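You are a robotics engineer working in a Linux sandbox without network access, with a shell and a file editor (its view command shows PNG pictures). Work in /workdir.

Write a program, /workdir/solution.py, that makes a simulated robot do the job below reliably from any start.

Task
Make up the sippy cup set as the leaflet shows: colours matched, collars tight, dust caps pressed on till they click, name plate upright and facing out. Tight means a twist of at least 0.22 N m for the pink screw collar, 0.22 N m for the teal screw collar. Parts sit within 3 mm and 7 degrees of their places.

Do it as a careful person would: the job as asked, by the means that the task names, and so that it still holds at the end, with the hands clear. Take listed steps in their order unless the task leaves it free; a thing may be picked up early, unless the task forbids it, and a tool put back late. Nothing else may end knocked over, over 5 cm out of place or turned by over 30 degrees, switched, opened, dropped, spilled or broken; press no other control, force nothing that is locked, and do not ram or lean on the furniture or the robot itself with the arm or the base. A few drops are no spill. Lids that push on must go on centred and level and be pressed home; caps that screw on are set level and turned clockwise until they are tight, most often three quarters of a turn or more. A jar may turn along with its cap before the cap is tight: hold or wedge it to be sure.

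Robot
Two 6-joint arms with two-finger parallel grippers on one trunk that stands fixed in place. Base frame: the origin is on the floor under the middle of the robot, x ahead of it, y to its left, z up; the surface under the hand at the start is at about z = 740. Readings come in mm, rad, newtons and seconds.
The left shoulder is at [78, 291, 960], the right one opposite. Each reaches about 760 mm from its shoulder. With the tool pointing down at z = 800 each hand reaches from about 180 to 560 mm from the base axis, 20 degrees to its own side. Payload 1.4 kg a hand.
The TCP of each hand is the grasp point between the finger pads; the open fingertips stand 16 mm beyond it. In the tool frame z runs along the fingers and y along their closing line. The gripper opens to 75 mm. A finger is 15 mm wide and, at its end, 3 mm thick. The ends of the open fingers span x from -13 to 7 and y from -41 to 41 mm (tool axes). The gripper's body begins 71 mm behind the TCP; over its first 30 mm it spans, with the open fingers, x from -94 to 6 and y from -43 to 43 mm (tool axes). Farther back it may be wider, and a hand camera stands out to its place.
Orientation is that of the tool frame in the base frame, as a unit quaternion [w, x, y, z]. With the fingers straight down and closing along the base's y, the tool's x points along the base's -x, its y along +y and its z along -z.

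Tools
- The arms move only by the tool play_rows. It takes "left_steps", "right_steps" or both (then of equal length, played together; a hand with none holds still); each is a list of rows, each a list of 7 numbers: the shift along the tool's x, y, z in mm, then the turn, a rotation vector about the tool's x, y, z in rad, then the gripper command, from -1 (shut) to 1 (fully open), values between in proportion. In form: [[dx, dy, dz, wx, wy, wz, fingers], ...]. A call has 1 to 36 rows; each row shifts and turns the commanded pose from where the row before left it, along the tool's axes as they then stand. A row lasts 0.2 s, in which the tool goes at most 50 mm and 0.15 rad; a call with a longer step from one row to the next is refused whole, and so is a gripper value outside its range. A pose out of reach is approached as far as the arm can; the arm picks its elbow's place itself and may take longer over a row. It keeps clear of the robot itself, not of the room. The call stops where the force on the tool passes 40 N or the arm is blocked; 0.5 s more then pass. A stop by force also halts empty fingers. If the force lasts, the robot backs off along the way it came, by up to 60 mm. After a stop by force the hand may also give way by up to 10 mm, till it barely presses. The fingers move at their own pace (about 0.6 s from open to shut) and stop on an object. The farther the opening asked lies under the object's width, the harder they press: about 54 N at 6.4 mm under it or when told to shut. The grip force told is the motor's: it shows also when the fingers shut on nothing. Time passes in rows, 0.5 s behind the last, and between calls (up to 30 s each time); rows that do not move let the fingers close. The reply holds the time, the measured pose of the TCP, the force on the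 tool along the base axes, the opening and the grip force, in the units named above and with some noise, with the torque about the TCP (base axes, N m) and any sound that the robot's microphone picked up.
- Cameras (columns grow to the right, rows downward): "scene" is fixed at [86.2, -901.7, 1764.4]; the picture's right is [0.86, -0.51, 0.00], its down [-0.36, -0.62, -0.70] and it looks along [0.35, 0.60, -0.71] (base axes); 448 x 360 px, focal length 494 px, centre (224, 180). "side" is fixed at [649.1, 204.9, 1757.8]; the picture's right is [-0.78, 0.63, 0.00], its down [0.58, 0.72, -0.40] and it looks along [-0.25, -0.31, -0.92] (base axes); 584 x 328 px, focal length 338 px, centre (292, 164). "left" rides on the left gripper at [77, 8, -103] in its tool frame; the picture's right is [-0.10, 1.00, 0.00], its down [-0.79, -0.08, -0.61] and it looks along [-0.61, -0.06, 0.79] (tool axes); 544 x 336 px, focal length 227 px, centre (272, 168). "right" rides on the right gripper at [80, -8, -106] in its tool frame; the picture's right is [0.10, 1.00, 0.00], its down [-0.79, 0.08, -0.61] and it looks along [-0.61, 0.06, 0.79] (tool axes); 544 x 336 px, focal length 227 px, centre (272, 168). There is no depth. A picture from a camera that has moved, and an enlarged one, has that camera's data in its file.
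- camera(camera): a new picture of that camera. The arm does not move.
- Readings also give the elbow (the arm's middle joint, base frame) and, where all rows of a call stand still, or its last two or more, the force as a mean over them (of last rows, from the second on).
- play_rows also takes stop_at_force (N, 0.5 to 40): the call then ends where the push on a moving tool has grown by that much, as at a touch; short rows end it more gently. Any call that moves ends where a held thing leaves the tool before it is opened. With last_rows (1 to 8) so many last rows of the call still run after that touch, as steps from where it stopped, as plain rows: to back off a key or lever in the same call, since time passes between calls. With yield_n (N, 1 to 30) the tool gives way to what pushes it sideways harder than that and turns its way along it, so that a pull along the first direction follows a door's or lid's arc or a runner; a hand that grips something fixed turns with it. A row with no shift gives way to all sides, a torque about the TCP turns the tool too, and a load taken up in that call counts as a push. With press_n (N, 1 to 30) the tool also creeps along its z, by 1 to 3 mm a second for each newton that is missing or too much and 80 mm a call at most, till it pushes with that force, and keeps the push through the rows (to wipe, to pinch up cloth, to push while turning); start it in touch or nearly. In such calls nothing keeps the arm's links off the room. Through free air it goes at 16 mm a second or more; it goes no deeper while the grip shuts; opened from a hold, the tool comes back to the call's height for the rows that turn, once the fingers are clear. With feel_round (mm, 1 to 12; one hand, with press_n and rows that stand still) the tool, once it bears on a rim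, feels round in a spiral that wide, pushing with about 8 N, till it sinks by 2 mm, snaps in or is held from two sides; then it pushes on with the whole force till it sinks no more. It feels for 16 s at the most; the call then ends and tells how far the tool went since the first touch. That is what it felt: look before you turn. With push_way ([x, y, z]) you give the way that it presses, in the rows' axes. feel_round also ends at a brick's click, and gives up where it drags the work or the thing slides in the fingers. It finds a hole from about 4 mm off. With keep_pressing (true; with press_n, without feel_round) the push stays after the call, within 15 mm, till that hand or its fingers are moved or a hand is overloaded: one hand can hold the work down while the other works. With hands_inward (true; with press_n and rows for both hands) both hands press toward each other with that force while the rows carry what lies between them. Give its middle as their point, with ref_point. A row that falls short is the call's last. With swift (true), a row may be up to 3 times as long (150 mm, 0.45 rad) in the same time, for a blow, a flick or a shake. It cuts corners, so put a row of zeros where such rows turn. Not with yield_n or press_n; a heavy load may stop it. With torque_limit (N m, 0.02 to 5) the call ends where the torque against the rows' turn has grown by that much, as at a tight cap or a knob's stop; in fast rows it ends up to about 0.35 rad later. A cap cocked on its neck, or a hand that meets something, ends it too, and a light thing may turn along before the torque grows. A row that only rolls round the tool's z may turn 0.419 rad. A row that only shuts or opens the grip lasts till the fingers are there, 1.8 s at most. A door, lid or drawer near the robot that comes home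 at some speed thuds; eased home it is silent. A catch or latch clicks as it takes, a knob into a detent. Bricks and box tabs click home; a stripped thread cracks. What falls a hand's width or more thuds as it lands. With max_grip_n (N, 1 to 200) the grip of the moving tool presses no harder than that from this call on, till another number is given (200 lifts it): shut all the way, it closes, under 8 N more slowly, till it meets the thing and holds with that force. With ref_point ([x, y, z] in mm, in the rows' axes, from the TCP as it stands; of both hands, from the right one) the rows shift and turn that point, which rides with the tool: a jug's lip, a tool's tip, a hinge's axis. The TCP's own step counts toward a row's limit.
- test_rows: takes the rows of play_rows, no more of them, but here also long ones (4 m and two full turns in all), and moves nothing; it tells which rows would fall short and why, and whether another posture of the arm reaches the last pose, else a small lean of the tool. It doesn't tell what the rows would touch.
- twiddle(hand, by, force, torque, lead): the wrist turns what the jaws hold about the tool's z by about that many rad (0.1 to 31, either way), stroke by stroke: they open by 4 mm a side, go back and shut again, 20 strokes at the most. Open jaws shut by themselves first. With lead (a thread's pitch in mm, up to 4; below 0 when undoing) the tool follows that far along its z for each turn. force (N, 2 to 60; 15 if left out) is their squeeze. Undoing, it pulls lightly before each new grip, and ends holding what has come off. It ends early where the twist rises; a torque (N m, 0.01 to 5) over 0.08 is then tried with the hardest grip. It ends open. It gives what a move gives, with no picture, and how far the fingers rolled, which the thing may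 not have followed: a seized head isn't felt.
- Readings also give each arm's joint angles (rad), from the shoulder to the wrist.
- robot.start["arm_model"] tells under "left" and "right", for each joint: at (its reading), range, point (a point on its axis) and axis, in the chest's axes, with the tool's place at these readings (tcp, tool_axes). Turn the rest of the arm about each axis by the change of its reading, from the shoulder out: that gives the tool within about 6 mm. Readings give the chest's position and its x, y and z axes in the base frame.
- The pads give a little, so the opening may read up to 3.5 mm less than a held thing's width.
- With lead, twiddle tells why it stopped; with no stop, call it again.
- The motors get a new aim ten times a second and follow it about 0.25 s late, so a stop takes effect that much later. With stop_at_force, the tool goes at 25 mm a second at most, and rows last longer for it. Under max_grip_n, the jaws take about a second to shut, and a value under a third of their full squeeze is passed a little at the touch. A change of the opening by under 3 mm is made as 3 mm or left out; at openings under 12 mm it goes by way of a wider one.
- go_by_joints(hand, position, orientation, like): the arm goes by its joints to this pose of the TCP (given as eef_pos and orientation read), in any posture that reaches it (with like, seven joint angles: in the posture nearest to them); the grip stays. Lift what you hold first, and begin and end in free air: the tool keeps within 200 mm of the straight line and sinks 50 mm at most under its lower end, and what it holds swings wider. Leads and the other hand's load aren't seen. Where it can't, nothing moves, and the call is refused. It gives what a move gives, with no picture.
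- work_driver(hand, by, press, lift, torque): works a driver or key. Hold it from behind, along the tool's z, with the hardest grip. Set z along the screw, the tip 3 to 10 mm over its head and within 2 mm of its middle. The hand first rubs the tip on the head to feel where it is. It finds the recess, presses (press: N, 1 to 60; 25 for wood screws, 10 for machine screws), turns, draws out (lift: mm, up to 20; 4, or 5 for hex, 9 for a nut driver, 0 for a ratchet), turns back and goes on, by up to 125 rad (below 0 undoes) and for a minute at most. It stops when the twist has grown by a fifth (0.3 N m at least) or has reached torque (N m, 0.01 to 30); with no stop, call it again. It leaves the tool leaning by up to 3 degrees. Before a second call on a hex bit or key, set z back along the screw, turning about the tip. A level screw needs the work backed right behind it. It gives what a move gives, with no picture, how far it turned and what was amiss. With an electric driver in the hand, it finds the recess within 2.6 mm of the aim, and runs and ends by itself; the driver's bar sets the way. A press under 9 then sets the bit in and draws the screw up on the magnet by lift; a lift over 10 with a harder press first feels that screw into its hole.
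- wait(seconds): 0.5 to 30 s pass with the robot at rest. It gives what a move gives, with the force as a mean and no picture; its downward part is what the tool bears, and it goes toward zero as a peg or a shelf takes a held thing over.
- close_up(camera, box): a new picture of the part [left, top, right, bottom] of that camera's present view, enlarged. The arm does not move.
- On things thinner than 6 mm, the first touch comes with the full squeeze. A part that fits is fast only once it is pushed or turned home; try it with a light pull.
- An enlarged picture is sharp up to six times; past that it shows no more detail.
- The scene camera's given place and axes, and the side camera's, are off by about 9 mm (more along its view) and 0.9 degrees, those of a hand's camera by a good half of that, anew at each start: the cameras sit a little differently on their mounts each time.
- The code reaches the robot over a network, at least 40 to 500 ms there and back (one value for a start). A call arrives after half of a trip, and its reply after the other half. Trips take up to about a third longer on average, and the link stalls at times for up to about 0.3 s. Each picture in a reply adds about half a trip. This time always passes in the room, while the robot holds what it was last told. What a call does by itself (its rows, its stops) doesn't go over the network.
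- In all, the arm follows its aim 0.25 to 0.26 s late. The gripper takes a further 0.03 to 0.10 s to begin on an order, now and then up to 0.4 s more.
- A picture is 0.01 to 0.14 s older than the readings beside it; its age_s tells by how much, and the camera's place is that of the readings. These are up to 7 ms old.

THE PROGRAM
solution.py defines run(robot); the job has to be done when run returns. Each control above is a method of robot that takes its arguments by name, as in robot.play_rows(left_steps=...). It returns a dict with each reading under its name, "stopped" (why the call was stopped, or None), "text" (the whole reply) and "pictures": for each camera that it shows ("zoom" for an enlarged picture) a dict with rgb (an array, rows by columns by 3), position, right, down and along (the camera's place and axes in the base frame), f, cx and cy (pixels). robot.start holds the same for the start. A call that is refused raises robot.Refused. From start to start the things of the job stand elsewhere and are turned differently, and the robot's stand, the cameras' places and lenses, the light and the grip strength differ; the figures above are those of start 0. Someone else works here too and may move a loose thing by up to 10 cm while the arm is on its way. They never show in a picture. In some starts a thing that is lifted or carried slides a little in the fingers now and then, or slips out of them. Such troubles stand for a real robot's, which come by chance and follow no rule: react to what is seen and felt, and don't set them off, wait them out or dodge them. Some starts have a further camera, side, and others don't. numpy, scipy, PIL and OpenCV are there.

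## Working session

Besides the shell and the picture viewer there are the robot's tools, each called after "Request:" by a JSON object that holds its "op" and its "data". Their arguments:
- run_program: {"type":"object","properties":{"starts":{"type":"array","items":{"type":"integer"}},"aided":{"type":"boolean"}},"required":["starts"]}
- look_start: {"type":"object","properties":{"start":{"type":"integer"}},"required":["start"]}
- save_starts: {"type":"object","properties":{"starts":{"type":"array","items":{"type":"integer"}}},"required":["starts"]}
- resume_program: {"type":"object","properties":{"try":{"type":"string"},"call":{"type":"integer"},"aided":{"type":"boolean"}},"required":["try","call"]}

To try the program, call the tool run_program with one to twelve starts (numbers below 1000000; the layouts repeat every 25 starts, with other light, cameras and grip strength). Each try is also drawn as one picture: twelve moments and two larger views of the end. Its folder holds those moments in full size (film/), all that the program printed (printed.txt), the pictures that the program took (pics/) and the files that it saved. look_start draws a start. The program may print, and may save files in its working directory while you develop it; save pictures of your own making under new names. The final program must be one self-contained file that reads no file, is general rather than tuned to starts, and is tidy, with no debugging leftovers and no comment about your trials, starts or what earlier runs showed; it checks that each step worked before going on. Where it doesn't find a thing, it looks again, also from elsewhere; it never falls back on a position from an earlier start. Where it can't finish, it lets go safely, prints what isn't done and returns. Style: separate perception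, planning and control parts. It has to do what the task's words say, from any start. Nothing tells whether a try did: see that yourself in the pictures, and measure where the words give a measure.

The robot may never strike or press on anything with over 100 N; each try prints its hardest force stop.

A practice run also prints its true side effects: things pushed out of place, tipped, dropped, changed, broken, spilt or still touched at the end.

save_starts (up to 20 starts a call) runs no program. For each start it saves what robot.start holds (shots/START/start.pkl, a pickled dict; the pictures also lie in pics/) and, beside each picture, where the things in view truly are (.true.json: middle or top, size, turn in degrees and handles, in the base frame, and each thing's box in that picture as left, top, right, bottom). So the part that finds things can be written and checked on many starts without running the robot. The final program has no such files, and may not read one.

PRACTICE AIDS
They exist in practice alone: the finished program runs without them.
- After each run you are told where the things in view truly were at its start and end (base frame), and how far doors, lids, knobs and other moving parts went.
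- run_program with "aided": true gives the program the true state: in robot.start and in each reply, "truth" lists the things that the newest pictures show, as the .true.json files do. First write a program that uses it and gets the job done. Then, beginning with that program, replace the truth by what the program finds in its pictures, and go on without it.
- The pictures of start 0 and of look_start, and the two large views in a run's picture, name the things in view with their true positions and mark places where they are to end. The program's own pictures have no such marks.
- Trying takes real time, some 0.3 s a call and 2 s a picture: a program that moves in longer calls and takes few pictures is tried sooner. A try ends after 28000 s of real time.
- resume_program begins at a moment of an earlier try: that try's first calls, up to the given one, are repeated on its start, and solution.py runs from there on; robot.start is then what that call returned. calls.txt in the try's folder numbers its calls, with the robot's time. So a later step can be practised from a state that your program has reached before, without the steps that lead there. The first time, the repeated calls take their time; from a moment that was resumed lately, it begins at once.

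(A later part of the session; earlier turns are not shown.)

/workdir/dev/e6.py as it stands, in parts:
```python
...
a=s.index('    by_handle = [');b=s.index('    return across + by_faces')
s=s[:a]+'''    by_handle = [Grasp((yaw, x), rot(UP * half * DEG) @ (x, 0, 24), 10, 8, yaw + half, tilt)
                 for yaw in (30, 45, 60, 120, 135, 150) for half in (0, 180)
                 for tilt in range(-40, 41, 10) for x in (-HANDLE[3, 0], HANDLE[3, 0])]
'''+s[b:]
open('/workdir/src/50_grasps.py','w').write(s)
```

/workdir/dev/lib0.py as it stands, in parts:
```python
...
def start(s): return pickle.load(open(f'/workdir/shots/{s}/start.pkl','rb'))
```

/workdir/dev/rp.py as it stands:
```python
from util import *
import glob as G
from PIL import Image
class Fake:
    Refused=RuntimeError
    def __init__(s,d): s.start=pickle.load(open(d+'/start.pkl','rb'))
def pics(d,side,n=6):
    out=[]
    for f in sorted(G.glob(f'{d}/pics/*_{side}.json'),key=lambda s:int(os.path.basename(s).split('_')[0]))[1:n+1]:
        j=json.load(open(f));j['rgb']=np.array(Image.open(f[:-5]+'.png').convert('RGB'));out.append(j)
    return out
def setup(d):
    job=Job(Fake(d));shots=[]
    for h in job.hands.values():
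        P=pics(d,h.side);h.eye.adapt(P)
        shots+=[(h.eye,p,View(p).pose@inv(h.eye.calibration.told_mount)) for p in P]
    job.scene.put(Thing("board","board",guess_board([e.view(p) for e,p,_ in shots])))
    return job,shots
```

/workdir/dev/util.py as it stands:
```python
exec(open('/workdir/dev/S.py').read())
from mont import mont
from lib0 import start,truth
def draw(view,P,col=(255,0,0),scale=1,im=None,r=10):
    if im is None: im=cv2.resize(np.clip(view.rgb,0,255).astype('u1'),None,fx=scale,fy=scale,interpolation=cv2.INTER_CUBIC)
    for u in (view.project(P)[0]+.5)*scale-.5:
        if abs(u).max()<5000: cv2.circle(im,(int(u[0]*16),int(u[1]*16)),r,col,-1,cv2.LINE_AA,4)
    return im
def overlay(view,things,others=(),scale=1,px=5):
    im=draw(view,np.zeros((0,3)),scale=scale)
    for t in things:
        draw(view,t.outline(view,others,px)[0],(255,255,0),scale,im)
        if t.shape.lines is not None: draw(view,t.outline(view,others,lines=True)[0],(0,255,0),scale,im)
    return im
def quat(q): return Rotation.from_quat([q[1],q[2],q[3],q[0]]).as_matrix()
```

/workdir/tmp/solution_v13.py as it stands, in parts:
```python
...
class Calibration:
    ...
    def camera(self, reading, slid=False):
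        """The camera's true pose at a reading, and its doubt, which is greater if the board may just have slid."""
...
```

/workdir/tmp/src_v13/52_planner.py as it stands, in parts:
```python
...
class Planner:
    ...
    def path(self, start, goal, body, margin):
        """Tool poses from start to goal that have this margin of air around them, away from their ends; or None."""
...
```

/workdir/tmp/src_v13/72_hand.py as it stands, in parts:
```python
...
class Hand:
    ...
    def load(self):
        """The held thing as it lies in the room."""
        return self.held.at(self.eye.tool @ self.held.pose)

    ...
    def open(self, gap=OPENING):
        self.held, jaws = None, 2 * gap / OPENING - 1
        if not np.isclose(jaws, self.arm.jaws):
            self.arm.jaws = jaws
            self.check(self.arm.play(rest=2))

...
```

Request:
{"op": "run_program", "data": {"starts": [248,249,250,251,252,253,254,255,256,257,258,259]}}

```text
start 248: the program ran to its end; ended at 1291 s after 975 calls; force stops 0; side effects: none; picture: runs/043_start248/film.png
truly, at the start (base frame, mm): bamboo gift stand middle [486.0, -415.0, 762.0], turned -90.0 degrees; pink sippy cup middle [450.0, -207.0, 804.0], turned -68.0 degrees; pink handle ring middle [338.0, 175.0, 770.0], turned 109.0 degrees; drinking spout middle [481.0, 133.0, 767.0], turned 104.0 degrees; teal sippy cup middle [493.0, -125.0, 804.0], turned -90.0 degrees; teal handle ring middle [373.0, -61.0, 779.0], turned -90.0 degrees; drinking spout middle [556.0, 192.0, 758.0], turned -9.0 degrees; name plate middle [365.0, -485.0, 772.0], turned -90.0 degrees; pink screw collar middle [357.0, -193.0, 759.0], turned 3.0 degrees; pink dust cap middle [493.0, -40.0, 766.0], turned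 90.0 degrees; teal screw collar middle [359.0, -284.0, 759.0], turned 80.0 degrees; teal dust cap middle [300.0, -384.0, 761.0], turned -173.0 degrees; wooden block middle [373.0, -61.0, 776.0], turned -90.0 degrees; black kit board middle [435.0, -215.0, 751.0], turned -90.0 degrees; wooden block middle [373.0, 87.0, 776.0], turned -90.0 degrees; sippy cup leaflet middle [750.0, -237.0, 873.0], turned -70.0 degrees
truly, at the end (base frame, mm): bamboo gift stand middle [491.0, -415.0, 762.0], turned -90.0 degrees; pink sippy cup middle [499.0, -347.0, 816.0], turned 97.0 degrees; pink handle ring middle [499.0, -346.0, 829.0], turned -90.0 degrees; drinking spout middle [499.0, -347.0, 883.0], turned -84.0 degrees; teal sippy cup middle [499.0, -483.0, 816.0], turned -166.0 degrees; teal handle ring middle [498.0, -483.0, 829.0], turned -90.0 degrees; drinking spout middle [499.0, -483.0, 883.0], turned 126.0 degrees; name plate middle [451.0, -414.0, 784.0], turned -90.0 degrees; pink screw collar middle [499.0, -347.0, 871.0], turned -28.0 degrees; pink dust cap middle [499.0, -347.0, 894.0], turned 78.0 degrees; teal screw collar middle [499.0, -483.0, 871.0], turned -152.0 degrees; teal dust cap middle [499.0, -483.0, 894.0], turned 74.0 degrees; black kit board middle [436.0, -215.0, 751.0], turned -90.0 degrees; wooden block middle [374.0, 87.0, 776.0], turned -90.0 degrees
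The sippy cup set is made up.

start 249: the program ran to its end; ended at 1976 s after 1454 calls; force stops 0; side effects: none; picture: runs/043_start249/film.png
truly, at the start (base frame, mm): bamboo gift stand middle [536.0, -215.0, 762.0], turned -90.0 degrees; pink sippy cup middle [517.0, -27.0, 804.0], turned 135.0 degrees; pink handle ring middle [422.0, 362.0, 770.0], turned -147.0 degrees; drinking spout middle [531.0, 336.0, 767.0], turned 50.0 degrees; teal sippy cup middle [509.0, 73.0, 804.0], turned -158.0 degrees; teal handle ring middle [423.0, 139.0, 779.0], turned -90.0 degrees; drinking spout middle [628.0, 292.0, 758.0], turned 33.0 degrees; name plate middle [415.0, -285.0, 772.0], turned -90.0 degrees; pink screw collar middle [420.0, 30.0, 759.0], turned 13.0 degrees; pink dust cap middle [543.0, 160.0, 766.0], turned 90.0 degrees; teal screw collar middle [416.0, -62.0, 759.0], turned -92.0 degrees; teal dust cap middle [390.0, -184.0, 766.0], turned 161.0 degrees; wooden block middle [423.0, 287.0, 776.0], turned -90.0 degrees; wooden block middle [423.0, 139.0, 776.0], turned -90.0 degrees; black kit board middle [485.0, -15.0, 751.0], turned -90.0 degrees
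truly, at the end (base frame, mm): bamboo gift stand middle [543.0, -212.0, 762.0], turned -90.0 degrees; pink sippy cup middle [551.0, -143.0, 816.0], turned 129.0 degrees; pink handle ring middle [551.0, -143.0, 829.0], turned 91.0 degrees; drinking spout middle [551.0, -144.0, 883.0], turned 37.0 degrees; teal sippy cup middle [551.0, -281.0, 816.0], turned -167.0 degrees; teal handle ring middle [550.0, -281.0, 829.0], turned -89.0 degrees; drinking spout middle [550.0, -281.0, 883.0], turned -49.0 degrees; name plate middle [502.0, -212.0, 784.0], turned -90.0 degrees; pink screw collar middle [551.0, -143.0, 871.0], turned 171.0 degrees; pink dust cap middle [551.0, -143.0, 894.0], turned 11.0 degrees; teal screw collar middle [551.0, -281.0, 871.0], turned 20.0 degrees; teal dust cap middle [551.0, -281.0, 894.0], turned 84.0 degrees; wooden block middle [424.0, 288.0, 776.0], turned -90.0 degrees; wooden block middle [424.0, 140.0, 776.0], turned -90.0 degrees
Taking stock: the teal cap will not go home.
The sippy cup set is made up.

start 250: the program ran to its end; ended at 1645 s after 1113 calls; force stops 0; side effects: none; picture: runs/043_start250/film.png
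truly, at the start (base frame, mm): bamboo gift stand middle [486.0, -315.0, 762.0], turned -90.0 degrees; pink sippy cup middle [460.0, -123.0, 804.0], turned -122.0 degrees; pink handle ring middle [311.0, 226.0, 770.0], turned 11.0 degrees; drinking spout middle [428.0, 285.0, 758.0], turned 126.0 degrees; teal sippy cup middle [493.0, -25.0, 804.0], turned -90.0 degrees; teal handle ring middle [373.0, 39.0, 779.0], turned -90.0 degrees; drinking spout middle [562.0, 231.0, 762.0], turned -21.0 degrees; name plate middle [365.0, -385.0, 772.0], turned -90.0 degrees; pink screw collar middle [373.0, -80.0, 759.0], turned 90.0 degrees; pink dust cap middle [558.0, 89.0, 763.0], turned 143.0 degrees; teal screw collar middle [351.0, -151.0, 759.0], turned 4.0 degrees; teal dust cap middle [377.0, -276.0, 766.0], turned 78.0 degrees; wooden block middle [373.0, 187.0, 776.0], turned -90.0 degrees; wooden block middle [373.0, 39.0, 776.0], turned -90.0 degrees; black kit board middle [435.0, -115.0, 751.0], turned -90.0 degrees
truly, at the end (base frame, mm): bamboo gift stand middle [491.0, -314.0, 762.0], turned -91.0 degrees; pink sippy cup middle [499.0, -246.0, 816.0], turned -122.0 degrees; pink handle ring middle [500.0, -245.0, 829.0], turned -90.0 degrees; teal sippy cup middle [497.0, -383.0, 816.0], turned -93.0 degrees; teal handle ring middle [496.0, -382.0, 829.0], turned -91.0 degrees; drinking spout middle [500.0, -247.0, 883.0], turned -88.0 degrees; name plate middle [450.0, -314.0, 784.0], turned -91.0 degrees; pink screw collar middle [499.0, -246.0, 871.0], turned -116.0 degrees; pink dust cap middle [499.0, -246.0, 894.0], turned 150.0 degrees; teal screw collar middle [497.0, -383.0, 871.0], turned 133.0 degrees; teal dust cap middle [497.0, -383.0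, 894.0], turned 66.0 degrees; wooden block middle [374.0, 187.0, 776.0], turned -90.0 degrees; black kit board middle [436.0, -115.0, 751.0], turned -90.0 degrees
The sippy cup set is made up.

start 251: the program ran to its end; ended at 1674 s after 1259 calls; force stops 0; side effects: none; picture: runs/043_start251/film.png
truly, at the start (base frame, mm): bamboo gift stand middle [536.0, -265.0, 762.0], turned -90.0 degrees; pink sippy cup middle [543.0, -65.0, 804.0], turned -90.0 degrees; pink handle ring middle [408.0, 269.0, 761.0], turned 15.0 degrees; drinking spout middle [606.0, 311.0, 763.0], turned 58.0 degrees; teal sippy cup middle [543.0, 25.0, 804.0], turned -90.0 degrees; teal handle ring middle [423.0, 89.0, 779.0], turned -90.0 degrees; drinking spout middle [637.0, 176.0, 758.0], turned 133.0 degrees; name plate middle [415.0, -335.0, 772.0], turned -90.0 degrees; pink screw collar middle [445.0, -40.0, 759.0], turned -60.0 degrees; pink dust cap middle [543.0, 110.0, 766.0], turned 90.0 degrees; teal screw collar middle [389.0, -139.0, 759.0], turned 31.0 degrees; teal dust cap middle [350.0, -303.0, 761.0], turned 154.0 degrees; black kit board middle [485.0, -65.0, 751.0], turned -90.0 degrees; wooden block middle [423.0, 89.0, 776.0], turned -90.0 degrees; wooden block middle [423.0, 237.0, 776.0], turned -90.0 degrees
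truly, at the end (base frame, mm): bamboo gift stand middle [544.0, -263.0, 762.0], turned -90.0 degrees; pink sippy cup middle [552.0, -195.0, 816.0], turned -47.0 degrees; pink handle ring middle [552.0, -196.0, 829.0], turned 89.0 degrees; drinking spout middle [552.0, -194.0, 883.0], turned 47.0 degrees; teal sippy cup middle [551.0, -331.0, 816.0], turned -7.0 degrees; teal handle ring middle [551.0, -331.0, 829.0], turned -90.0 degrees; drinking spout middle [551.0, -331.0, 883.0], turned 71.0 degrees; name plate middle [503.0, -264.0, 784.0], turned -90.0 degrees; pink screw collar middle [552.0, -195.0, 871.0], turned 144.0 degrees; pink dust cap middle [552.0, -195.0, 894.0], turned 99.0 degrees; teal screw collar middle [551.0, -331.0, 871.0], turned -147.0 degrees; teal dust cap middle [551.0, -331.0, 894.0], turned 164.0 degrees; wooden block middle [424.0, 237.0, 776.0], turned -90.0 degrees; wooden block middle [424.0, 89.0, 776.0], turned -90.0 degrees
Taking stock: the pink cup slipped out of the fingers.
Taking stock: the teal cap is not where it should be.
The sippy cup set is made up.

start 252: the program ran to its end; ended at 1686 s after 1317 calls; force stops 0; side effects: none; picture: runs/043_start252/film.png
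truly, at the start (base frame, mm): bamboo gift stand middle [536.0, -215.0, 762.0], turned -90.0 degrees; pink sippy cup middle [543.0, -15.0, 804.0], turned -90.0 degrees; pink handle ring middle [373.0, 370.0, 766.0], turned -4.0 degrees; drinking spout middle [640.0, 331.0, 758.0], turned 115.0 degrees; teal sippy cup middle [543.0, 75.0, 804.0], turned -90.0 degrees; teal handle ring middle [423.0, 139.0, 779.0], turned -90.0 degrees; drinking spout middle [548.0, 321.0, 767.0], turned -5.0 degrees; name plate middle [415.0, -285.0, 772.0], turned -90.0 degrees; pink screw collar middle [467.0, 19.0, 759.0], turned -91.0 degrees; pink dust cap middle [559.0, 158.0, 766.0], turned 144.0 degrees; teal screw collar middle [407.0, -97.0, 759.0], turned -9.0 degrees; teal dust cap middle [395.0, -193.0, 766.0], turned 160.0 degrees; wooden block middle [423.0, 139.0, 776.0], turned -90.0 degrees; wooden block middle [423.0, 287.0, 776.0], turned -90.0 degrees; black kit board middle [485.0, -15.0, 751.0], turned -90.0 degrees
truly, at the end (base frame, mm): bamboo gift stand middle [542.0, -212.0, 762.0], turned -90.0 degrees; pink sippy cup middle [550.0, -144.0, 816.0], turned -111.0 degrees; pink handle ring middle [549.0, -144.0, 829.0], turned -88.0 degrees; drinking spout middle [550.0, -144.0, 883.0], turned -12.0 degrees; teal sippy cup middle [550.0, -281.0, 816.0], turned 125.0 degrees; teal handle ring middle [549.0, -281.0, 829.0], turned 91.0 degrees; drinking spout middle [550.0, -281.0, 883.0], turned 105.0 degrees; name plate middle [501.0, -213.0, 784.0], turned -90.0 degrees; pink screw collar middle [550.0, -144.0, 871.0], turned 58.0 degrees; pink dust cap middle [550.0, -144.0, 894.0], turned 20.0 degrees; teal screw collar middle [550.0, -281.0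, 871.0], turned 1.0 degrees; teal dust cap middle [550.0, -281.0, 894.0], turned 132.0 degrees; wooden block middle [424.0, 287.0, 776.0], turned -90.0 degrees; wooden block middle [424.0, 139.0, 776.0], turned -90.0 degrees
The sippy cup set is made up.

start 253: the program ran to its end; ended at 1739 s after 1182 calls; force stops 1, the hardest at 40 N; side effects: none; picture: runs/043_start253/film.png
truly, at the start (base frame, mm): bamboo gift stand middle [536.0, -165.0, 762.0], turned -90.0 degrees; pink sippy cup middle [589.0, 43.0, 804.0], turned -112.0 degrees; pink handle ring middle [569.0, 439.0, 766.0], turned 179.0 degrees; drinking spout middle [608.0, 262.0, 763.0], turned -92.0 degrees; teal sippy cup middle [543.0, 125.0, 804.0], turned -90.0 degrees; teal handle ring middle [423.0, 189.0, 779.0], turned -90.0 degrees; drinking spout middle [508.0, 336.0, 767.0], turned 53.0 degrees; name plate middle [415.0, -235.0, 772.0], turned -90.0 degrees; pink screw collar middle [448.0, 68.0, 759.0], turned 60.0 degrees; pink dust cap middle [501.0, 211.0, 766.0], turned 44.0 degrees; teal screw collar middle [423.0, -20.0, 759.0], turned 90.0 degrees; teal dust cap middle [389.0, -117.0, 766.0], turned -149.0 degrees; wooden block middle [423.0, 189.0, 776.0], turned -90.0 degrees; wooden block middle [423.0, 337.0, 776.0], turned -90.0 degrees; black kit board middle [485.0, 35.0, 751.0], turned -90.0 degrees; yellow t-shirt middle [671.0, -531.0, 778.0], its own corners (two of the hem, then the upper outer ends) [[575.0, -563.0, 747.0], [667.0, -566.0, 745.0], [740.0, -603.0, 748.0], [637.0, -435.0, 745.0]], the middle of its top edge [766.0, -490.0, 755.0], 23% lying open
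truly, at the end (base frame, mm): bamboo gift stand middle [544.0, -162.0, 762.0], turned -90.0 degrees; pink sippy cup middle [552.0, -93.0, 816.0], turned 112.0 degrees; pink handle ring middle [551.0, -93.0, 829.0], turned -90.0 degrees; drinking spout middle [553.0, -93.0, 883.0], turned 41.0 degrees; teal sippy cup middle [552.0, -230.0, 816.0], turned 99.0 degrees; teal handle ring middle [551.0, -231.0, 829.0], turned 91.0 degrees; name plate middle [504.0, -162.0, 784.0], turned -90.0 degrees; pink screw collar middle [552.0, -93.0, 871.0], turned 22.0 degrees; pink dust cap middle [552.0, -93.0, 894.0], turned 76.0 degrees; teal screw collar middle [552.0, -230.0, 871.0], turned 51.0 degrees; teal dust cap middle [552.0, -230.0, 894.0], turned -170.0 degrees; wooden block middle [424.0, 338.0, 776.0], turned -90.0 degrees; wooden block middle [424.0, 190.0, 776.0], turned -90.0 degrees
Taking stock: something has been moved.
Taking stock: the left arm stopped short.
The sippy cup set is made up.

start 254: the program ran to its end; ended at 1995 s after 1156 calls; force stops 0; side effects: none; picture: runs/043_start254/film.png
truly, at the start (base frame, mm): bamboo gift stand middle [542.0, -325.0, 762.0], turned -90.0 degrees; pink sippy cup middle [551.0, -125.0, 804.0], turned -90.0 degrees; pink handle ring middle [589.0, 188.0, 770.0], turned 162.0 degrees; drinking spout middle [405.0, 292.0, 758.0], turned 152.0 degrees; teal sippy cup middle [551.0, -35.0, 804.0], turned -90.0 degrees; teal handle ring middle [432.0, 30.0, 779.0], turned -90.0 degrees; drinking spout middle [594.0, 286.0, 758.0], turned -84.0 degrees; name plate middle [421.0, -394.0, 772.0], turned -90.0 degrees; pink screw collar middle [411.0, -98.0, 759.0], turned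 -161.0 degrees; pink dust cap middle [505.0, 64.0, 766.0], turned -180.0 degrees; teal screw collar middle [395.0, -199.0, 759.0], turned 90.0 degrees; teal dust cap middle [349.0, -413.0, 757.0], turned 39.0 degrees; wooden block middle [432.0, 30.0, 776.0], turned -90.0 degrees; wooden block middle [433.0, 178.0, 776.0], turned -90.0 degrees; black kit board middle [493.0, -125.0, 751.0], turned -90.0 degrees
truly, at the end (base frame, mm): bamboo gift stand middle [550.0, -324.0, 762.0], turned -91.0 degrees; pink sippy cup middle [559.0, -256.0, 816.0], turned 111.0 degrees; pink handle ring middle [560.0, -256.0, 829.0], turned -90.0 degrees; drinking spout middle [557.0, -393.0, 883.0], turned -52.0 degrees; teal sippy cup middle [557.0, -393.0, 816.0], turned 82.0 degrees; teal handle ring middle [557.0, -392.0, 829.0], turned 91.0 degrees; drinking spout middle [560.0, -256.0, 883.0], turned -22.0 degrees; name plate middle [511.0, -324.0, 784.0], turned -91.0 degrees; pink screw collar middle [559.0, -256.0, 871.0], turned -177.0 degrees; pink dust cap middle [559.0, -256.0, 894.0], turned 170.0 degrees; teal screw collar middle [557.0, -393.0, 871.0], turned 59.0 degrees; teal dust cap middle [557.0, -393.0, 894.0], turned 17.0 degrees; wooden block middle [434.0, 178.0, 776.0], turned -90.0 degrees
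The sippy cup set is made up.

start 255: the program ran to its end; ended at 1949 s after 1308 calls; force stops 0; side effects: none; picture: runs/043_start255/film.png
truly, at the start (base frame, mm): bamboo gift stand middle [536.0, -165.0, 762.0], turned -90.0 degrees; pink sippy cup middle [560.0, 19.0, 804.0], turned 5.0 degrees; pink handle ring middle [473.0, 457.0, 755.0], turned -61.0 degrees; drinking spout middle [636.0, 287.0, 758.0], turned -160.0 degrees; teal sippy cup middle [513.0, 92.0, 804.0], turned -89.0 degrees; teal handle ring middle [423.0, 189.0, 779.0], turned -90.0 degrees; drinking spout middle [552.0, 277.0, 767.0], turned -112.0 degrees; name plate middle [415.0, -235.0, 772.0], turned -90.0 degrees; pink screw collar middle [387.0, 70.0, 759.0], turned 166.0 degrees; pink dust cap middle [543.0, 210.0, 766.0], turned 90.0 degrees; teal screw collar middle [406.0, -40.0, 759.0], turned -179.0 degrees; teal dust cap middle [387.0, -129.0, 766.0], turned 49.0 degrees; wooden block middle [423.0, 189.0, 776.0], turned -90.0 degrees; wooden block middle [423.0, 337.0, 776.0], turned -90.0 degrees; black kit board middle [485.0, 35.0, 751.0], turned -90.0 degrees; yellow t-shirt middle [671.0, -531.0, 778.0], its own corners (two of the hem, then the upper outer ends) [[575.0, -563.0, 747.0], [667.0, -566.0, 745.0], [740.0, -603.0, 748.0], [637.0, -436.0, 745.0]], the middle of its top edge [766.0, -491.0, 755.0], 23% lying open
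truly, at the end (base frame, mm): bamboo gift stand middle [544.0, -161.0, 762.0], turned -90.0 degrees; pink sippy cup middle [552.0, -93.0, 816.0], turned -7.0 degrees; pink handle ring middle [552.0, -93.0, 829.0], turned -90.0 degrees; drinking spout middle [552.0, -93.0, 883.0], turned -171.0 degrees; teal sippy cup middle [552.0, -229.0, 816.0], turned 161.0 degrees; teal handle ring middle [552.0, -230.0, 829.0], turned 89.0 degrees; drinking spout middle [553.0, -229.0, 883.0], turned 125.0 degrees; name plate middle [504.0, -162.0, 784.0], turned -90.0 degrees; pink screw collar middle [552.0, -93.0, 871.0], turned -55.0 degrees; pink dust cap middle [552.0, -93.0, 894.0], turned 118.0 degrees; teal screw collar middle [552.0, -229.0, 871.0], turned -163.0 degrees; teal dust cap middle [552.0, -229.0, 894.0], turned 22.0 degrees; wooden block middle [424.0, 338.0, 776.0], turned -90.0 degrees; wooden block middle [424.0, 190.0, 776.0], turned -90.0 degrees
Taking stock: the pink cup slipped out of the fingers.
Taking stock: the teal spout is not where it should be.
The sippy cup set is made up.

start 256: the program ran to its end; ended at 1519 s after 1079 calls; force stops 0; side effects: none; picture: runs/043_start256/film.png
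truly, at the start (base frame, mm): bamboo gift stand middle [536.0, -215.0, 762.0], turned -90.0 degrees; pink sippy cup middle [569.0, -13.0, 804.0], turned 73.0 degrees; pink handle ring middle [362.0, 336.0, 766.0], turned 78.0 degrees; drinking spout middle [535.0, 241.0, 767.0], turned -1.0 degrees; teal sippy cup middle [543.0, 75.0, 804.0], turned -90.0 degrees; teal handle ring middle [423.0, 139.0, 779.0], turned -90.0 degrees; drinking spout middle [643.0, 331.0, 758.0], turned 61.0 degrees; name plate middle [415.0, -285.0, 772.0], turned -90.0 degrees; pink screw collar middle [423.0, 20.0, 759.0], turned 90.0 degrees; pink dust cap middle [604.0, 166.0, 764.0], turned 5.0 degrees; teal screw collar middle [423.0, -70.0, 759.0], turned 90.0 degrees; teal dust cap middle [354.0, -295.0, 762.0], turned -85.0 degrees; wooden block middle [423.0, 139.0, 776.0], turned -90.0 degrees; wooden block middle [423.0, 287.0, 776.0], turned -90.0 degrees; black kit board middle [485.0, -15.0, 751.0], turned -90.0 degrees
truly, at the end (base frame, mm): bamboo gift stand middle [544.0, -213.0, 762.0], turned -90.0 degrees; pink sippy cup middle [553.0, -145.0, 816.0], turned -65.0 degrees; pink handle ring middle [553.0, -145.0, 829.0], turned -88.0 degrees; drinking spout middle [551.0, -281.0, 883.0], turned 144.0 degrees; teal sippy cup middle [551.0, -281.0, 816.0], turned 130.0 degrees; teal handle ring middle [551.0, -282.0, 829.0], turned 91.0 degrees; drinking spout middle [552.0, -145.0, 883.0], turned -110.0 degrees; name plate middle [502.0, -213.0, 784.0], turned -90.0 degrees; pink screw collar middle [553.0, -145.0, 871.0], turned 70.0 degrees; pink dust cap middle [553.0, -145.0, 894.0], turned -11.0 degrees; teal screw collar middle [551.0, -281.0, 871.0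], turned 62.0 degrees; teal dust cap middle [551.0, -281.0, 894.0], turned -126.0 degrees; wooden block middle [424.0, 287.0, 776.0], turned -90.0 degrees; wooden block middle [425.0, 139.0, 776.0], turned -90.0 degrees
The sippy cup set is made up.

start 257: the program ran to its end; ended at 1666 s after 1169 calls; force stops 0; side effects: none; picture: runs/043_start257/film.png
truly, at the start (base frame, mm): bamboo gift stand middle [486.0, -315.0, 762.0], turned -90.0 degrees; pink sippy cup middle [464.0, -109.0, 804.0], turned 42.0 degrees; pink handle ring middle [405.0, 290.0, 766.0], turned 174.0 degrees; drinking spout middle [565.0, 206.0, 759.0], turned -2.0 degrees; teal sippy cup middle [493.0, -25.0, 804.0], turned -90.0 degrees; teal handle ring middle [373.0, 39.0, 779.0], turned -90.0 degrees; drinking spout middle [569.0, 270.0, 758.0], turned -86.0 degrees; name plate middle [365.0, -385.0, 772.0], turned -90.0 degrees; pink screw collar middle [373.0, -80.0, 759.0], turned 90.0 degrees; pink dust cap middle [451.0, 87.0, 766.0], turned -163.0 degrees; teal screw collar middle [373.0, -170.0, 759.0], turned 90.0 degrees; teal dust cap middle [303.0, -352.0, 762.0], turned -31.0 degrees; wooden block middle [373.0, 187.0, 776.0], turned -90.0 degrees; wooden block middle [373.0, 39.0, 776.0], turned -90.0 degrees; black kit board middle [435.0, -115.0, 751.0], turned -90.0 degrees; sippy cup leaflet middle [721.0, -82.0, 873.0], turned -84.0 degrees
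truly, at the end (base frame, mm): bamboo gift stand middle [491.0, -314.0, 762.0], turned -90.0 degrees; pink sippy cup middle [499.0, -247.0, 816.0], turned 37.0 degrees; pink handle ring middle [499.0, -247.0, 829.0], turned 90.0 degrees; drinking spout middle [498.0, -382.0, 883.0], turned 91.0 degrees; teal sippy cup middle [498.0, -382.0, 816.0], turned 49.0 degrees; teal handle ring middle [498.0, -383.0, 829.0], turned 91.0 degrees; drinking spout middle [498.0, -246.0, 883.0], turned 175.0 degrees; name plate middle [450.0, -315.0, 784.0], turned -90.0 degrees; pink screw collar middle [499.0, -247.0, 871.0], turned -115.0 degrees; pink dust cap middle [499.0, -247.0, 894.0], turned -172.0 degrees; teal screw collar middle [498.0, -382.0, 871.0], turned 54.0 degrees; teal dust cap middle [498.0, -382.0, 894.0], turned -48.0 degrees; wooden block middle [374.0, 187.0, 776.0], turned -90.0 degrees; black kit board middle [436.0, -115.0, 751.0], turned -90.0 degrees
Taking stock: something has been moved.
The sippy cup set is made up.

start 258: the program ran to its end; ended at 1877 s after 1086 calls; force stops 0; side effects: none; picture: runs/043_start258/film.png
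truly, at the start (base frame, mm): bamboo gift stand middle [477.0, -361.0, 762.0], turned 91.0 degrees; pink sippy cup middle [404.0, -154.0, 804.0], turned -88.0 degrees; pink handle ring middle [277.0, 231.0, 770.0], turned 122.0 degrees; drinking spout middle [417.0, 155.0, 767.0], turned -7.0 degrees; teal sippy cup middle [443.0, -75.0, 804.0], turned -90.0 degrees; teal handle ring middle [323.0, -11.0, 779.0], turned -90.0 degrees; drinking spout middle [484.0, 241.0, 758.0], turned -33.0 degrees; name plate middle [315.0, -435.0, 772.0], turned -90.0 degrees; pink screw collar middle [499.0, -178.0, 759.0], turned 149.0 degrees; pink dust cap middle [421.0, 15.0, 766.0], turned -79.0 degrees; teal screw collar middle [323.0, -220.0, 759.0], turned 90.0 degrees; teal dust cap middle [328.0, -334.0, 766.0], turned 132.0 degrees; wooden block middle [323.0, 137.0, 776.0], turned -90.0 degrees; wooden block middle [323.0, -11.0, 776.0], turned -90.0 degrees; black kit board middle [385.0, -165.0, 751.0], turned -90.0 degrees; sippy cup leaflet middle [709.0, -200.0, 873.0], turned -87.0 degrees
truly, at the end (base frame, mm): bamboo gift stand middle [485.0, -362.0, 762.0], turned 91.0 degrees; pink sippy cup middle [478.0, -430.0, 816.0], turned 62.0 degrees; pink handle ring middle [478.0, -430.0, 829.0], turned -89.0 degrees; drinking spout middle [479.0, -429.0, 883.0], turned 153.0 degrees; teal sippy cup middle [475.0, -294.0, 816.0], turned -139.0 degrees; teal handle ring middle [475.0, -295.0, 829.0], turned -91.0 degrees; drinking spout middle [476.0, -294.0, 883.0], turned 112.0 degrees; name plate middle [525.0, -362.0, 784.0], turned 91.0 degrees; pink screw collar middle [478.0, -430.0, 871.0], turned -176.0 degrees; pink dust cap middle [478.0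, -430.0, 894.0], turned -133.0 degrees; teal screw collar middle [475.0, -294.0, 871.0], turned -119.0 degrees; teal dust cap middle [475.0, -294.0, 894.0], turned 134.0 degrees; wooden block middle [324.0, 137.0, 776.0], turned -90.0 degrees; black kit board middle [386.0, -165.0, 751.0], turned -90.0 degrees; towel basket middle [585.0, 440.0, 775.0], turned -90.0 degrees
The sippy cup set is made up.

start 259: the program ran to its end; ended at 1647 s after 1259 calls; force stops 0; side effects: none; picture: runs/043_start259/film.png
truly, at the start (base frame, mm): bamboo gift stand middle [536.0, -265.0, 762.0], turned -90.0 degrees; pink sippy cup middle [594.0, -64.0, 804.0], turned 134.0 degrees; pink handle ring middle [479.0, 339.0, 770.0], turned -113.0 degrees; drinking spout middle [346.0, 218.0, 758.0], turned 12.0 degrees; teal sippy cup middle [676.0, 33.0, 769.0], turned 99.0 degrees; teal handle ring middle [423.0, 89.0, 779.0], turned -90.0 degrees; drinking spout middle [577.0, 192.0, 767.0], turned 170.0 degrees; name plate middle [415.0, -335.0, 772.0], turned -90.0 degrees; pink screw collar middle [423.0, -30.0, 759.0], turned 90.0 degrees; pink dust cap middle [515.0, 109.0, 766.0], turned 32.0 degrees; teal screw collar middle [423.0, -120.0, 759.0], turned 90.0 degrees; teal dust cap middle [356.0, -326.0, 762.0], turned 58.0 degrees; wooden block middle [423.0, 89.0, 776.0], turned -90.0 degrees; wooden block middle [423.0, 237.0, 776.0], turned -90.0 degrees; black kit board middle [485.0, -65.0, 751.0], turned -90.0 degrees
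truly, at the end (base frame, mm): bamboo gift stand middle [543.0, -263.0, 762.0], turned -90.0 degrees; pink sippy cup middle [551.0, -195.0, 816.0], turned -49.0 degrees; pink handle ring middle [551.0, -195.0, 829.0], turned -90.0 degrees; drinking spout middle [550.0, -331.0, 883.0], turned -20.0 degrees; teal sippy cup middle [550.0, -330.0, 816.0], turned -154.0 degrees; teal handle ring middle [550.0, -330.0, 829.0], turned -90.0 degrees; drinking spout middle [551.0, -195.0, 883.0], turned -59.0 degrees; name plate middle [501.0, -264.0, 784.0], turned -90.0 degrees; pink screw collar middle [551.0, -195.0, 871.0], turned 62.0 degrees; pink dust cap middle [551.0, -195.0, 894.0], turned 50.0 degrees; teal screw collar middle [550.0, -330.0, 871.0], turned -121.0 degrees; teal dust cap middle [550.0, -330.0, 894.0], turned 31.0 degrees; wooden block middle [424.0, 237.0, 776.0], turned -90.0 degrees; wooden block middle [424.0, 89.0, 776.0], turned -90.0 degrees
Taking stock: the pink spout is not where it should be.
The sippy cup set is made up.
```

```bash
cd /workdir; ls runs/043_start253 | head; ls runs/043_start253/pics | wc -l; ls runs/043_start253/film; grep -n -i "stop\|block" runs/043_start253/calls.txt | cut -c1-300 | head; head -5 runs/043_start253/calls.txt | cut -c1-300; cat runs/043_start253/printed.txt
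```

```text
calls.txt
film
film.png
pics
printed.txt
solution.py
752
00_0s.png
01_41s.png
02_128s.png
03_188s.png
04_285s.png
05_403s.png
06_631s.png
07_871s.png
08_1072s.png
09_1253s.png
10_1544s.png
11_1739s.png
1 2.1 s play_rows
2 3.6 s play_rows
3 3.8 s camera
4 6.4 s play_rows
5 6.6 s camera
Taking stock: something has been moved.
Taking stock: the left arm stopped short.
The sippy cup set is made up.
```

View /workdir/runs/043_start253/film.png

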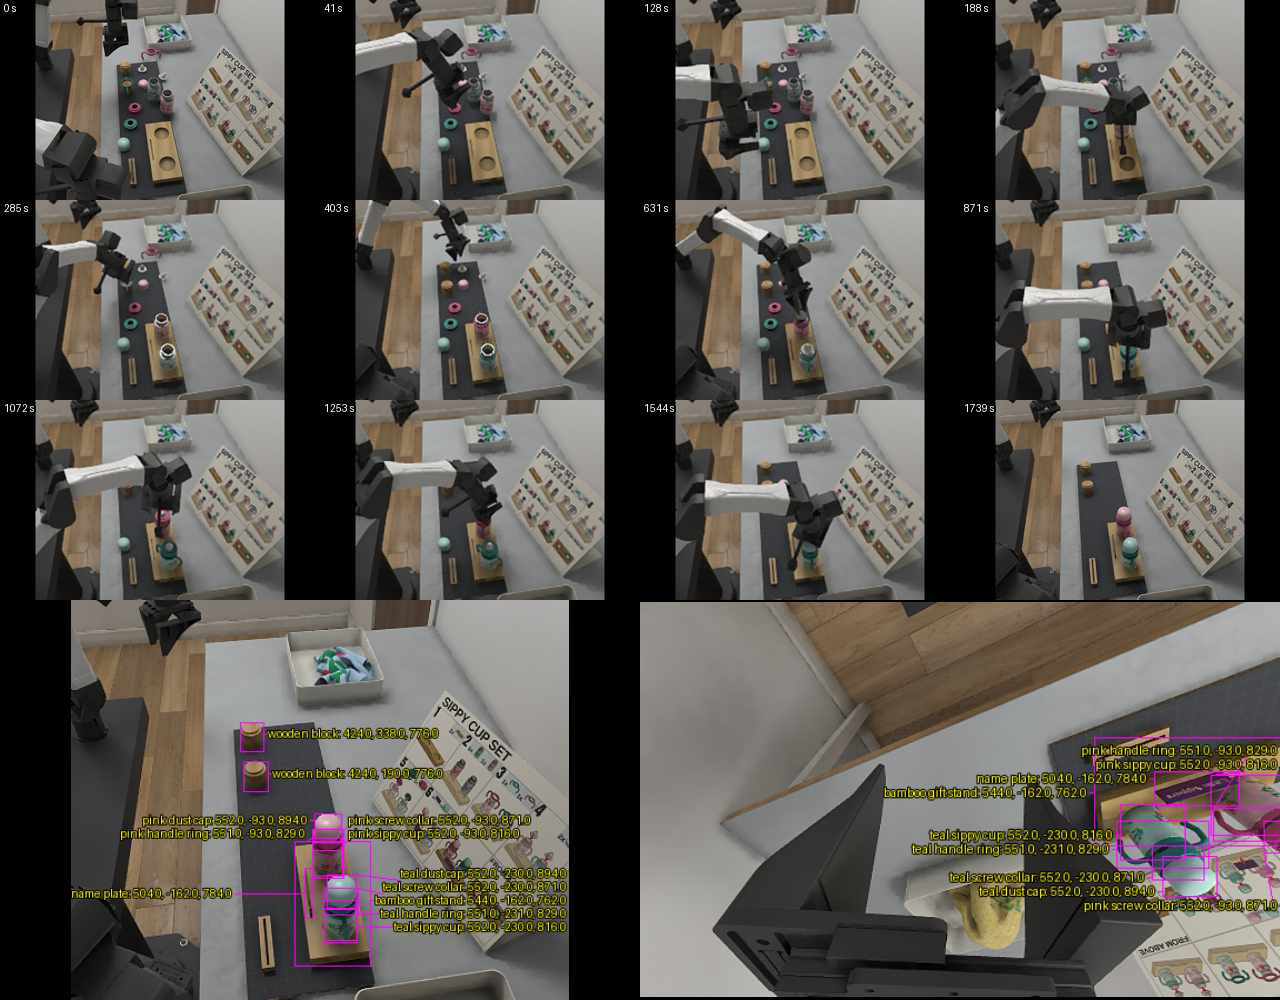

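```bash
cd /workdir; cat dev/seq.py | head -30; python3 - <<'E'
L=[l.split() for l in open('/workdir/runs/043_start253/calls.txt')]
s=''.join({'play_rows':'p','camera':'c','close_up':'z'}.get(l[3],'?') for l in L)
for i in range(0,len(s),100): print(i+1,L[i][1],s[i:i+100])
E
ls runs/043_start253/pics | head -8
```

```text
# the sequence of hand pictures of a debug run, with the scene as then known, all in the first board frame
from util import *
import glob as G
from PIL import Image
from rp import Fake
def pic(f):
    j=json.load(open(f));j['rgb']=np.array(Image.open(f[:-5]+'.png').convert('RGB'));return j
def sequence(d):
    c=d+'/seq.pkl'
    if os.path.exists(c): return pickle.load(open(c,'rb'))
    fs=sorted((f for f in G.glob(d+'/pics/*.json') if not os.path.basename(f).startswith('000')),key=lambda s:int(os.path.basename(s).split('_')[0]))
    calls=[int(l.split()[0]) for l in open(d+'/calls.txt') if l.split() and l.split()[-1] in('camera','close_up')]
    assert len(calls)==len(fs),(len(calls),len(fs))
    L={l['call']:l for l in pickle.load(open(d+'/looks.pkl','rb'))}
    SV=sorted((int(s.split('_')[-1][:-4]),s) for s in G.glob(d+'/survey_*.pkl'));out=[];b0=None
    for call,f in zip(calls,fs):
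        side=f.split('_')[-1][:-5]
        if side=='zoom': continue
        if call+1 in L:
            l=L[call+1];after={a[0]:a for a in l['things']}['board'][2]
            e=dict(things=l['before'],pose=l['views'][1][3],gap=l['gap'],held=l['held'],target=l['target'],look=True)
        else:
            k,s=next(x for x in SV if x[0]>=call);S=pickle.load(open(s,'rb'));after={a[0]:a for a in S[1]}['board'][2]
            n=sum(1 for c2 in calls if call<c2<=k);e=dict(things=S[1],pose=S[0][-1-n][3],gap=75.,held=None,target=None,look=False)
        b={a[0]:a for a in e['things']}['board'][2];b0=b if b0 is None else b0
        e['things']=[(a[0],a[1],b0@inv(b)@a[2],*a[3:]) for a in e['things']];e['pose']=b0@inv(after)@e['pose']
        out.append(dict(e,call=call,side=side,file=f))
    pickle.dump(out,open(c,'wb'));return out
def begin(d):
    """A job after its first views, and the rest of the sequence."""
1 2.1 ppcpcpcpcpcpcppcpcpcpcpcpcpczppczppppcpcpcpcpcpcppcpcpcpcpcpcpczppppczpppppczpczpppczpppczpppppppczp
101 201.2 pppppczpppczppczpppczpppppczppczpppczppppppczppczpczppczpppppczppczppczppppppczppczppczpczpppczppczp
201 366.6 pczppczppppppczpppczppczppczpppczpczppczpppppczpppczpczppppppczppczppppczpczppppczpczppppczpppppppcz
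301 506.0 ppczpppczppczppczpppppcpcpcpcpcpcpppcpcpcpcpcpcppppczppczppppppczppczpppczpppczppczpppczpczppppczppc
401 678.2 zpppczpczppczpppppppppppczpczppppczppppczpppppppppppczppczpczppczpppppppppppppppppppppppczpczpczpppp
501 797.1 pppppppppppppppppczpczpczpppppppppppppppppppppppczpczpczpppppppppppppppppppppppczpczpczppppppppppppp
601 938.6 ppppppppppppppppppppppczpczpczpppppppppppppppppppppczppczpczpppppczpczpppppppppczpczpczppppczppczpcz
701 1075.1 pczppppppppppppppppppczpczpczpppppppppppppppppppppppczppczpczppppppppppppppppppczpczpppppczppppppppp
801 1206.6 ppppppppppppppczpczpczppppppppppppppppppppppczppczpppczpppppppppppppppppppppppppczpczppczppppppppppp
901 1341.7 ppppppppppppppppppczpczpczpczppppppppczppppczpczpczppppppppczpppczpczpppczppczppppczppczpppczpppczpc
1001 1487.4 zpppppczppppczppczppczpppczpczpppczppppppppczppppppczpppppppczppppczppczppczppczpppppppppppppppppppc
1101 1622.2 zpczppppczppczpczpczpppppppppczppppppczpczpppppczpppczppczpppczpczppppppppppczpczp
000_left.json
000_left.png
000_right.json
000_right.png
000_scene.json
000_scene.png
000_side.json
000_side.png
```

```bash
cd /workdir; cat > dev/t_p.py <<'E'
# RUN call-from call-to : the pictures that a non-debug run took between these calls -> tmp/a.png
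import sys,glob,os,json,cv2,numpy as np
d='/workdir/runs/'+sys.argv[1];a,b=map(int,sys.argv[2:4])
fs=sorted((f for f in glob.glob(d+'/pics/*.png') if not os.path.basename(f).startswith('000')),key=lambda s:int(os.path.basename(s).split('_')[0]))
L=[l.split() for l in open(d+'/calls.txt')];calls=[(int(l[0]),l[1]) for l in L if l[-1] in('camera','close_up')]
ims=[]
for (c,t),f in zip(calls,fs):
    if a<=c<=b and (len(sys.argv)>4 or 'zoom' not in f):
        im=cv2.resize(cv2.imread(f),(544,336));j=json.load(open(f[:-4]+'.json'));cv2.putText(im,'%d %ss %s'%(c,t,os.path.basename(f)),(4,16),0,.5,(0,255,255),1);ims.append(im);print(c,t,os.path.basename(f),np.round(j['position']))
while len(ims)%3: ims.append(ims[0]*0)
cv2.imwrite('/workdir/tmp/a.png',np.vstack([np.hstack(ims[i:i+3]) for i in range(0,len(ims),3)]))
E
python3 dev/t_p.py 043_start253 296 324; sed -n 300,326p runs/043_start253/calls.txt | tr '\n' ';'
```

```text
299 503.8 335_right.png [ 494. -345.  958.]
303 507.3 339_right.png [ 493. -346.  958.]
308 512.5 344_right.png [ 493. -346.  950.]
312 516.8 348_right.png [ 482. -369.  995.]
316 528.7 353_left.png [527. 420. 839.]
323 540.6 360_left.png [ 226.  257. 1087.]
300 504.2 s close_up;301 506.0 s play_rows;302 507.1 s play_rows;303 507.3 s camera;304 507.7 s close_up;305 509.8 s play_rows;306 511.0 s play_rows;307 512.3 s play_rows;308 512.5 s camera;309 512.9 s close_up;310 515.0 s play_rows;311 516.6 s play_rows;312 516.8 s camera;313 517.2 s close_up;314 523.8 s play_rows;315 528.5 s play_rows;316 528.7 s camera;317 529.0 s close_up;318 530.9 s play_rows;319 531.8 s play_rows;320 533.2 s play_rows;321 539.1 s play_rows;322 540.4 s play_rows;323 540.6 s camera;324 543.3 s play_rows;325 543.5 s camera;326 547.6 s play_rows;
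```

View /workdir/tmp/a.png

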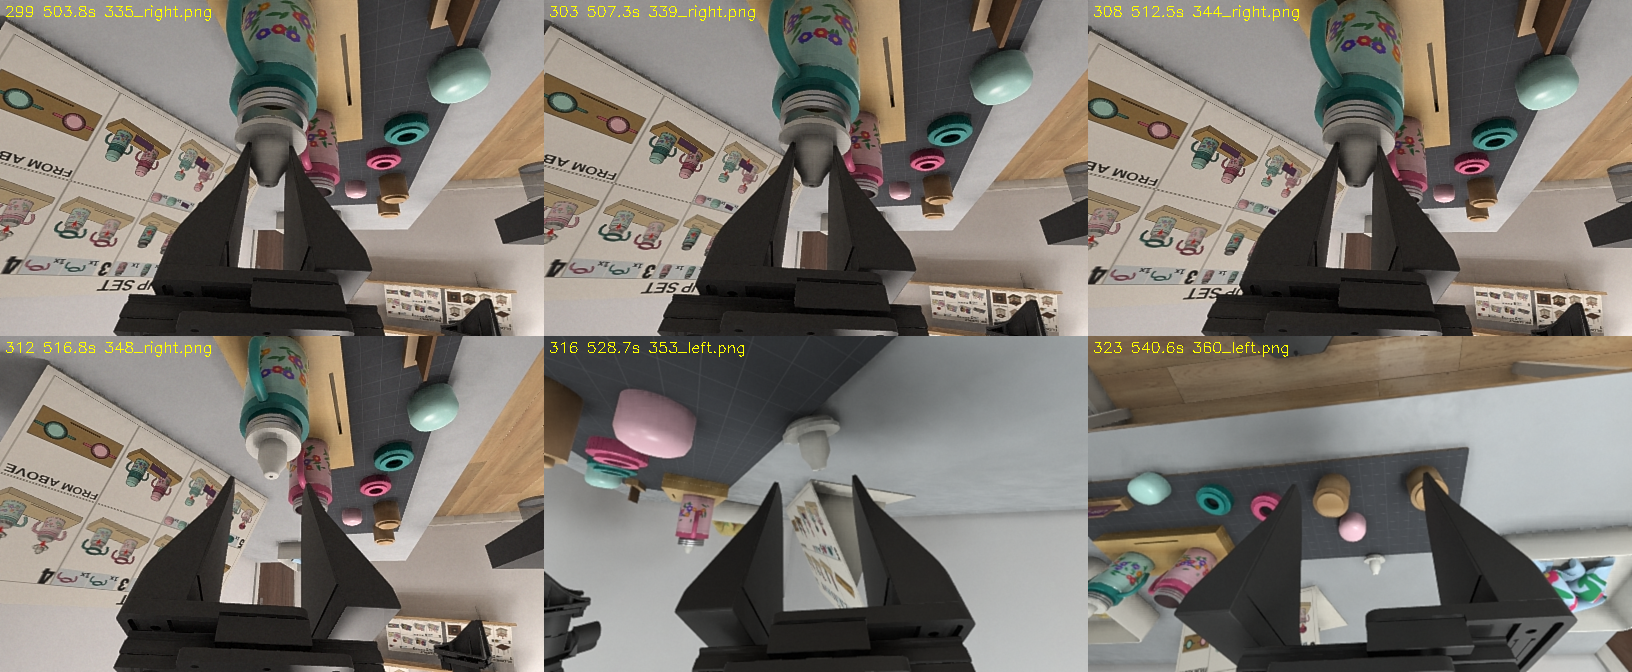

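```bash
cd /workdir; cat runs/043_start253/pics/353_left.json; ls runs/043_start253/pics | grep "^35[3-4]"
```

```text
{"position": [527.4, 420.0, 839.1], "right": [0.8669, 0.4961, -0.0496], "down": [0.1176, -0.1068, 0.9873], "along": [0.4844, -0.8617, -0.1508], "f": 227.1, "cx": 272.0, "cy": 168.0, "age_s": 0.027}353_left.json
353_left.png
354_zoom.json
354_zoom.png
```

```bash
cd /workdir; cat > solution.py <<'E'
from PIL import Image
def run(robot):
    print(robot.start['text'][:900])
    print('stopped', robot.start.get('stopped'))
    for c in ('scene','side','left'):
        try:
            Image.fromarray(robot.camera(camera=c)['pictures'][c]['rgb']).save('at_%s.png'%c)
        except Exception as e: print(c,e)
E
```

```text
(no output)
```

Request:
{"op": "resume_program", "data": {"try": "043_start253", "call": 318}}

```text
start 253: the program ran to its end; ended at 532 s after 3 calls; force stops 0; side effects: none; picture: runs/044_start253/film.png
truly, at the start (base frame, mm): bamboo gift stand middle [536.0, -165.0, 762.0], turned -90.0 degrees; pink sippy cup middle [589.0, 43.0, 804.0], turned -112.0 degrees; pink handle ring middle [569.0, 439.0, 766.0], turned 179.0 degrees; drinking spout middle [608.0, 262.0, 763.0], turned -92.0 degrees; teal sippy cup middle [543.0, 125.0, 804.0], turned -90.0 degrees; teal handle ring middle [423.0, 189.0, 779.0], turned -90.0 degrees; drinking spout middle [508.0, 336.0, 767.0], turned 53.0 degrees; name plate middle [415.0, -235.0, 772.0], turned -90.0 degrees; pink screw collar middle [448.0, 68.0, 759.0], turned 60.0 degrees; pink dust cap middle [501.0, 211.0, 766.0], turned 44.0 degrees; teal screw collar middle [423.0, -20.0, 759.0], turned 90.0 degrees; teal dust cap middle [389.0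, -117.0, 766.0], turned -149.0 degrees; wooden block middle [423.0, 189.0, 776.0], turned -90.0 degrees; wooden block middle [423.0, 337.0, 776.0], turned -90.0 degrees; black kit board middle [485.0, 35.0, 751.0], turned -90.0 degrees; yellow t-shirt middle [671.0, -531.0, 778.0], its own corners (two of the hem, then the upper outer ends) [[575.0, -563.0, 747.0], [667.0, -566.0, 745.0], [740.0, -603.0, 748.0], [637.0, -435.0, 745.0]], the middle of its top edge [766.0, -490.0, 755.0], 23% lying open
truly, at the end (base frame, mm): bamboo gift stand middle [535.0, -165.0, 762.0], turned -90.0 degrees; pink sippy cup middle [543.0, -97.0, 816.0], turned -69.0 degrees; pink handle ring middle [543.0, -97.0, 829.0], turned 90.0 degrees; drinking spout middle [606.0, 245.0, 763.0], turned -91.0 degrees; teal sippy cup middle [543.0, -233.0, 816.0], turned -88.0 degrees; teal handle ring middle [542.0, -233.0, 829.0], turned -94.0 degrees; drinking spout middle [542.0, -233.0, 883.0], turned 40.0 degrees; name plate middle [415.0, -235.0, 772.0], turned -90.0 degrees; pink screw collar middle [448.0, 68.0, 759.0], turned 60.0 degrees; pink dust cap middle [501.0, 211.0, 766.0], turned 44.0 degrees; teal screw collar middle [423.0, -20.0, 759.0], turned 90.0 degrees; teal dust cap middle [389.0, -117.0, 766.0], turned -149.0 degrees; wooden block middle [423.0, 337.0, 776.0], turned -90.0 degrees; wooden block middle [423.0, 189.0, 776.0], turned -90.0 degrees; black kit board middle [485.0, 35.0, 751.0], turned -90.0 degrees; dishtowel middle [712.0, 627.0, 765.0], its own corners [[715.0, 756.0, 745.0], [643.0, 618.0, 747.0], [772.0, 512.0, 745.0], [775.0, 640.0, 761.0]], 22% lying open
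clock: 530.9
left_eef_pos: [613.8, 277.0, 792.2]
left_orientation: [0.247, 0.413, 0.84, -0.251]
left_contact_force: [-4.9, 1.0, 2.8]
left_moment: [-0.03, -0.02, -0.02]
left_finger_gap: 43.6
left_grip_force: 0.2
left_joint angles: [-0.103, 1.407, 0.0, 0.347, 1.201, 0.871, -0.948]
left_elbow: [338.8, 328.9, 1002.9]
right_eef_pos: [232.3, -430.4, 1002.6]
right_orientation: [0.004, 0.241, 0.97, 0.004]
right_contact_force: [-0.3, 0.2, 0.0]
right_moment: [0.0, -0.04, 0.0]
right_finger_gap: 43.2
right_grip_force: 0.0
right_joint angles: [-0.627, -0.051, 0.0, 1.784, 1.403, 1.56, -0.14]
right_elbow: [65.9, -304.1, 1223.9]
left joints allow a turn about the tool's z of: [0.175, 0.0]
chest position: [-0.1, 0.0, 959.9]
chest axes: [[1.0, 0.0, 0.0], [0.0, 1.0, 0.0], [0.0, 0.0, 1.0]]
stopped None
```

```bash
cd /workdir; cp tmp/solution_v13.py solution.py; md5sum solution.py; ls runs | tail -3
```

```text
728ad127f81e3b34e31f7ebb97daf3b2  solution.py
043_start258
043_start259
044_start253
```

```bash
cd /workdir; cat > solution.py <<'E'
def run(robot):
    print(robot.start['text'][:1000])
    print('stopped', robot.start.get('stopped'))
E
```

```text
(no output)
```

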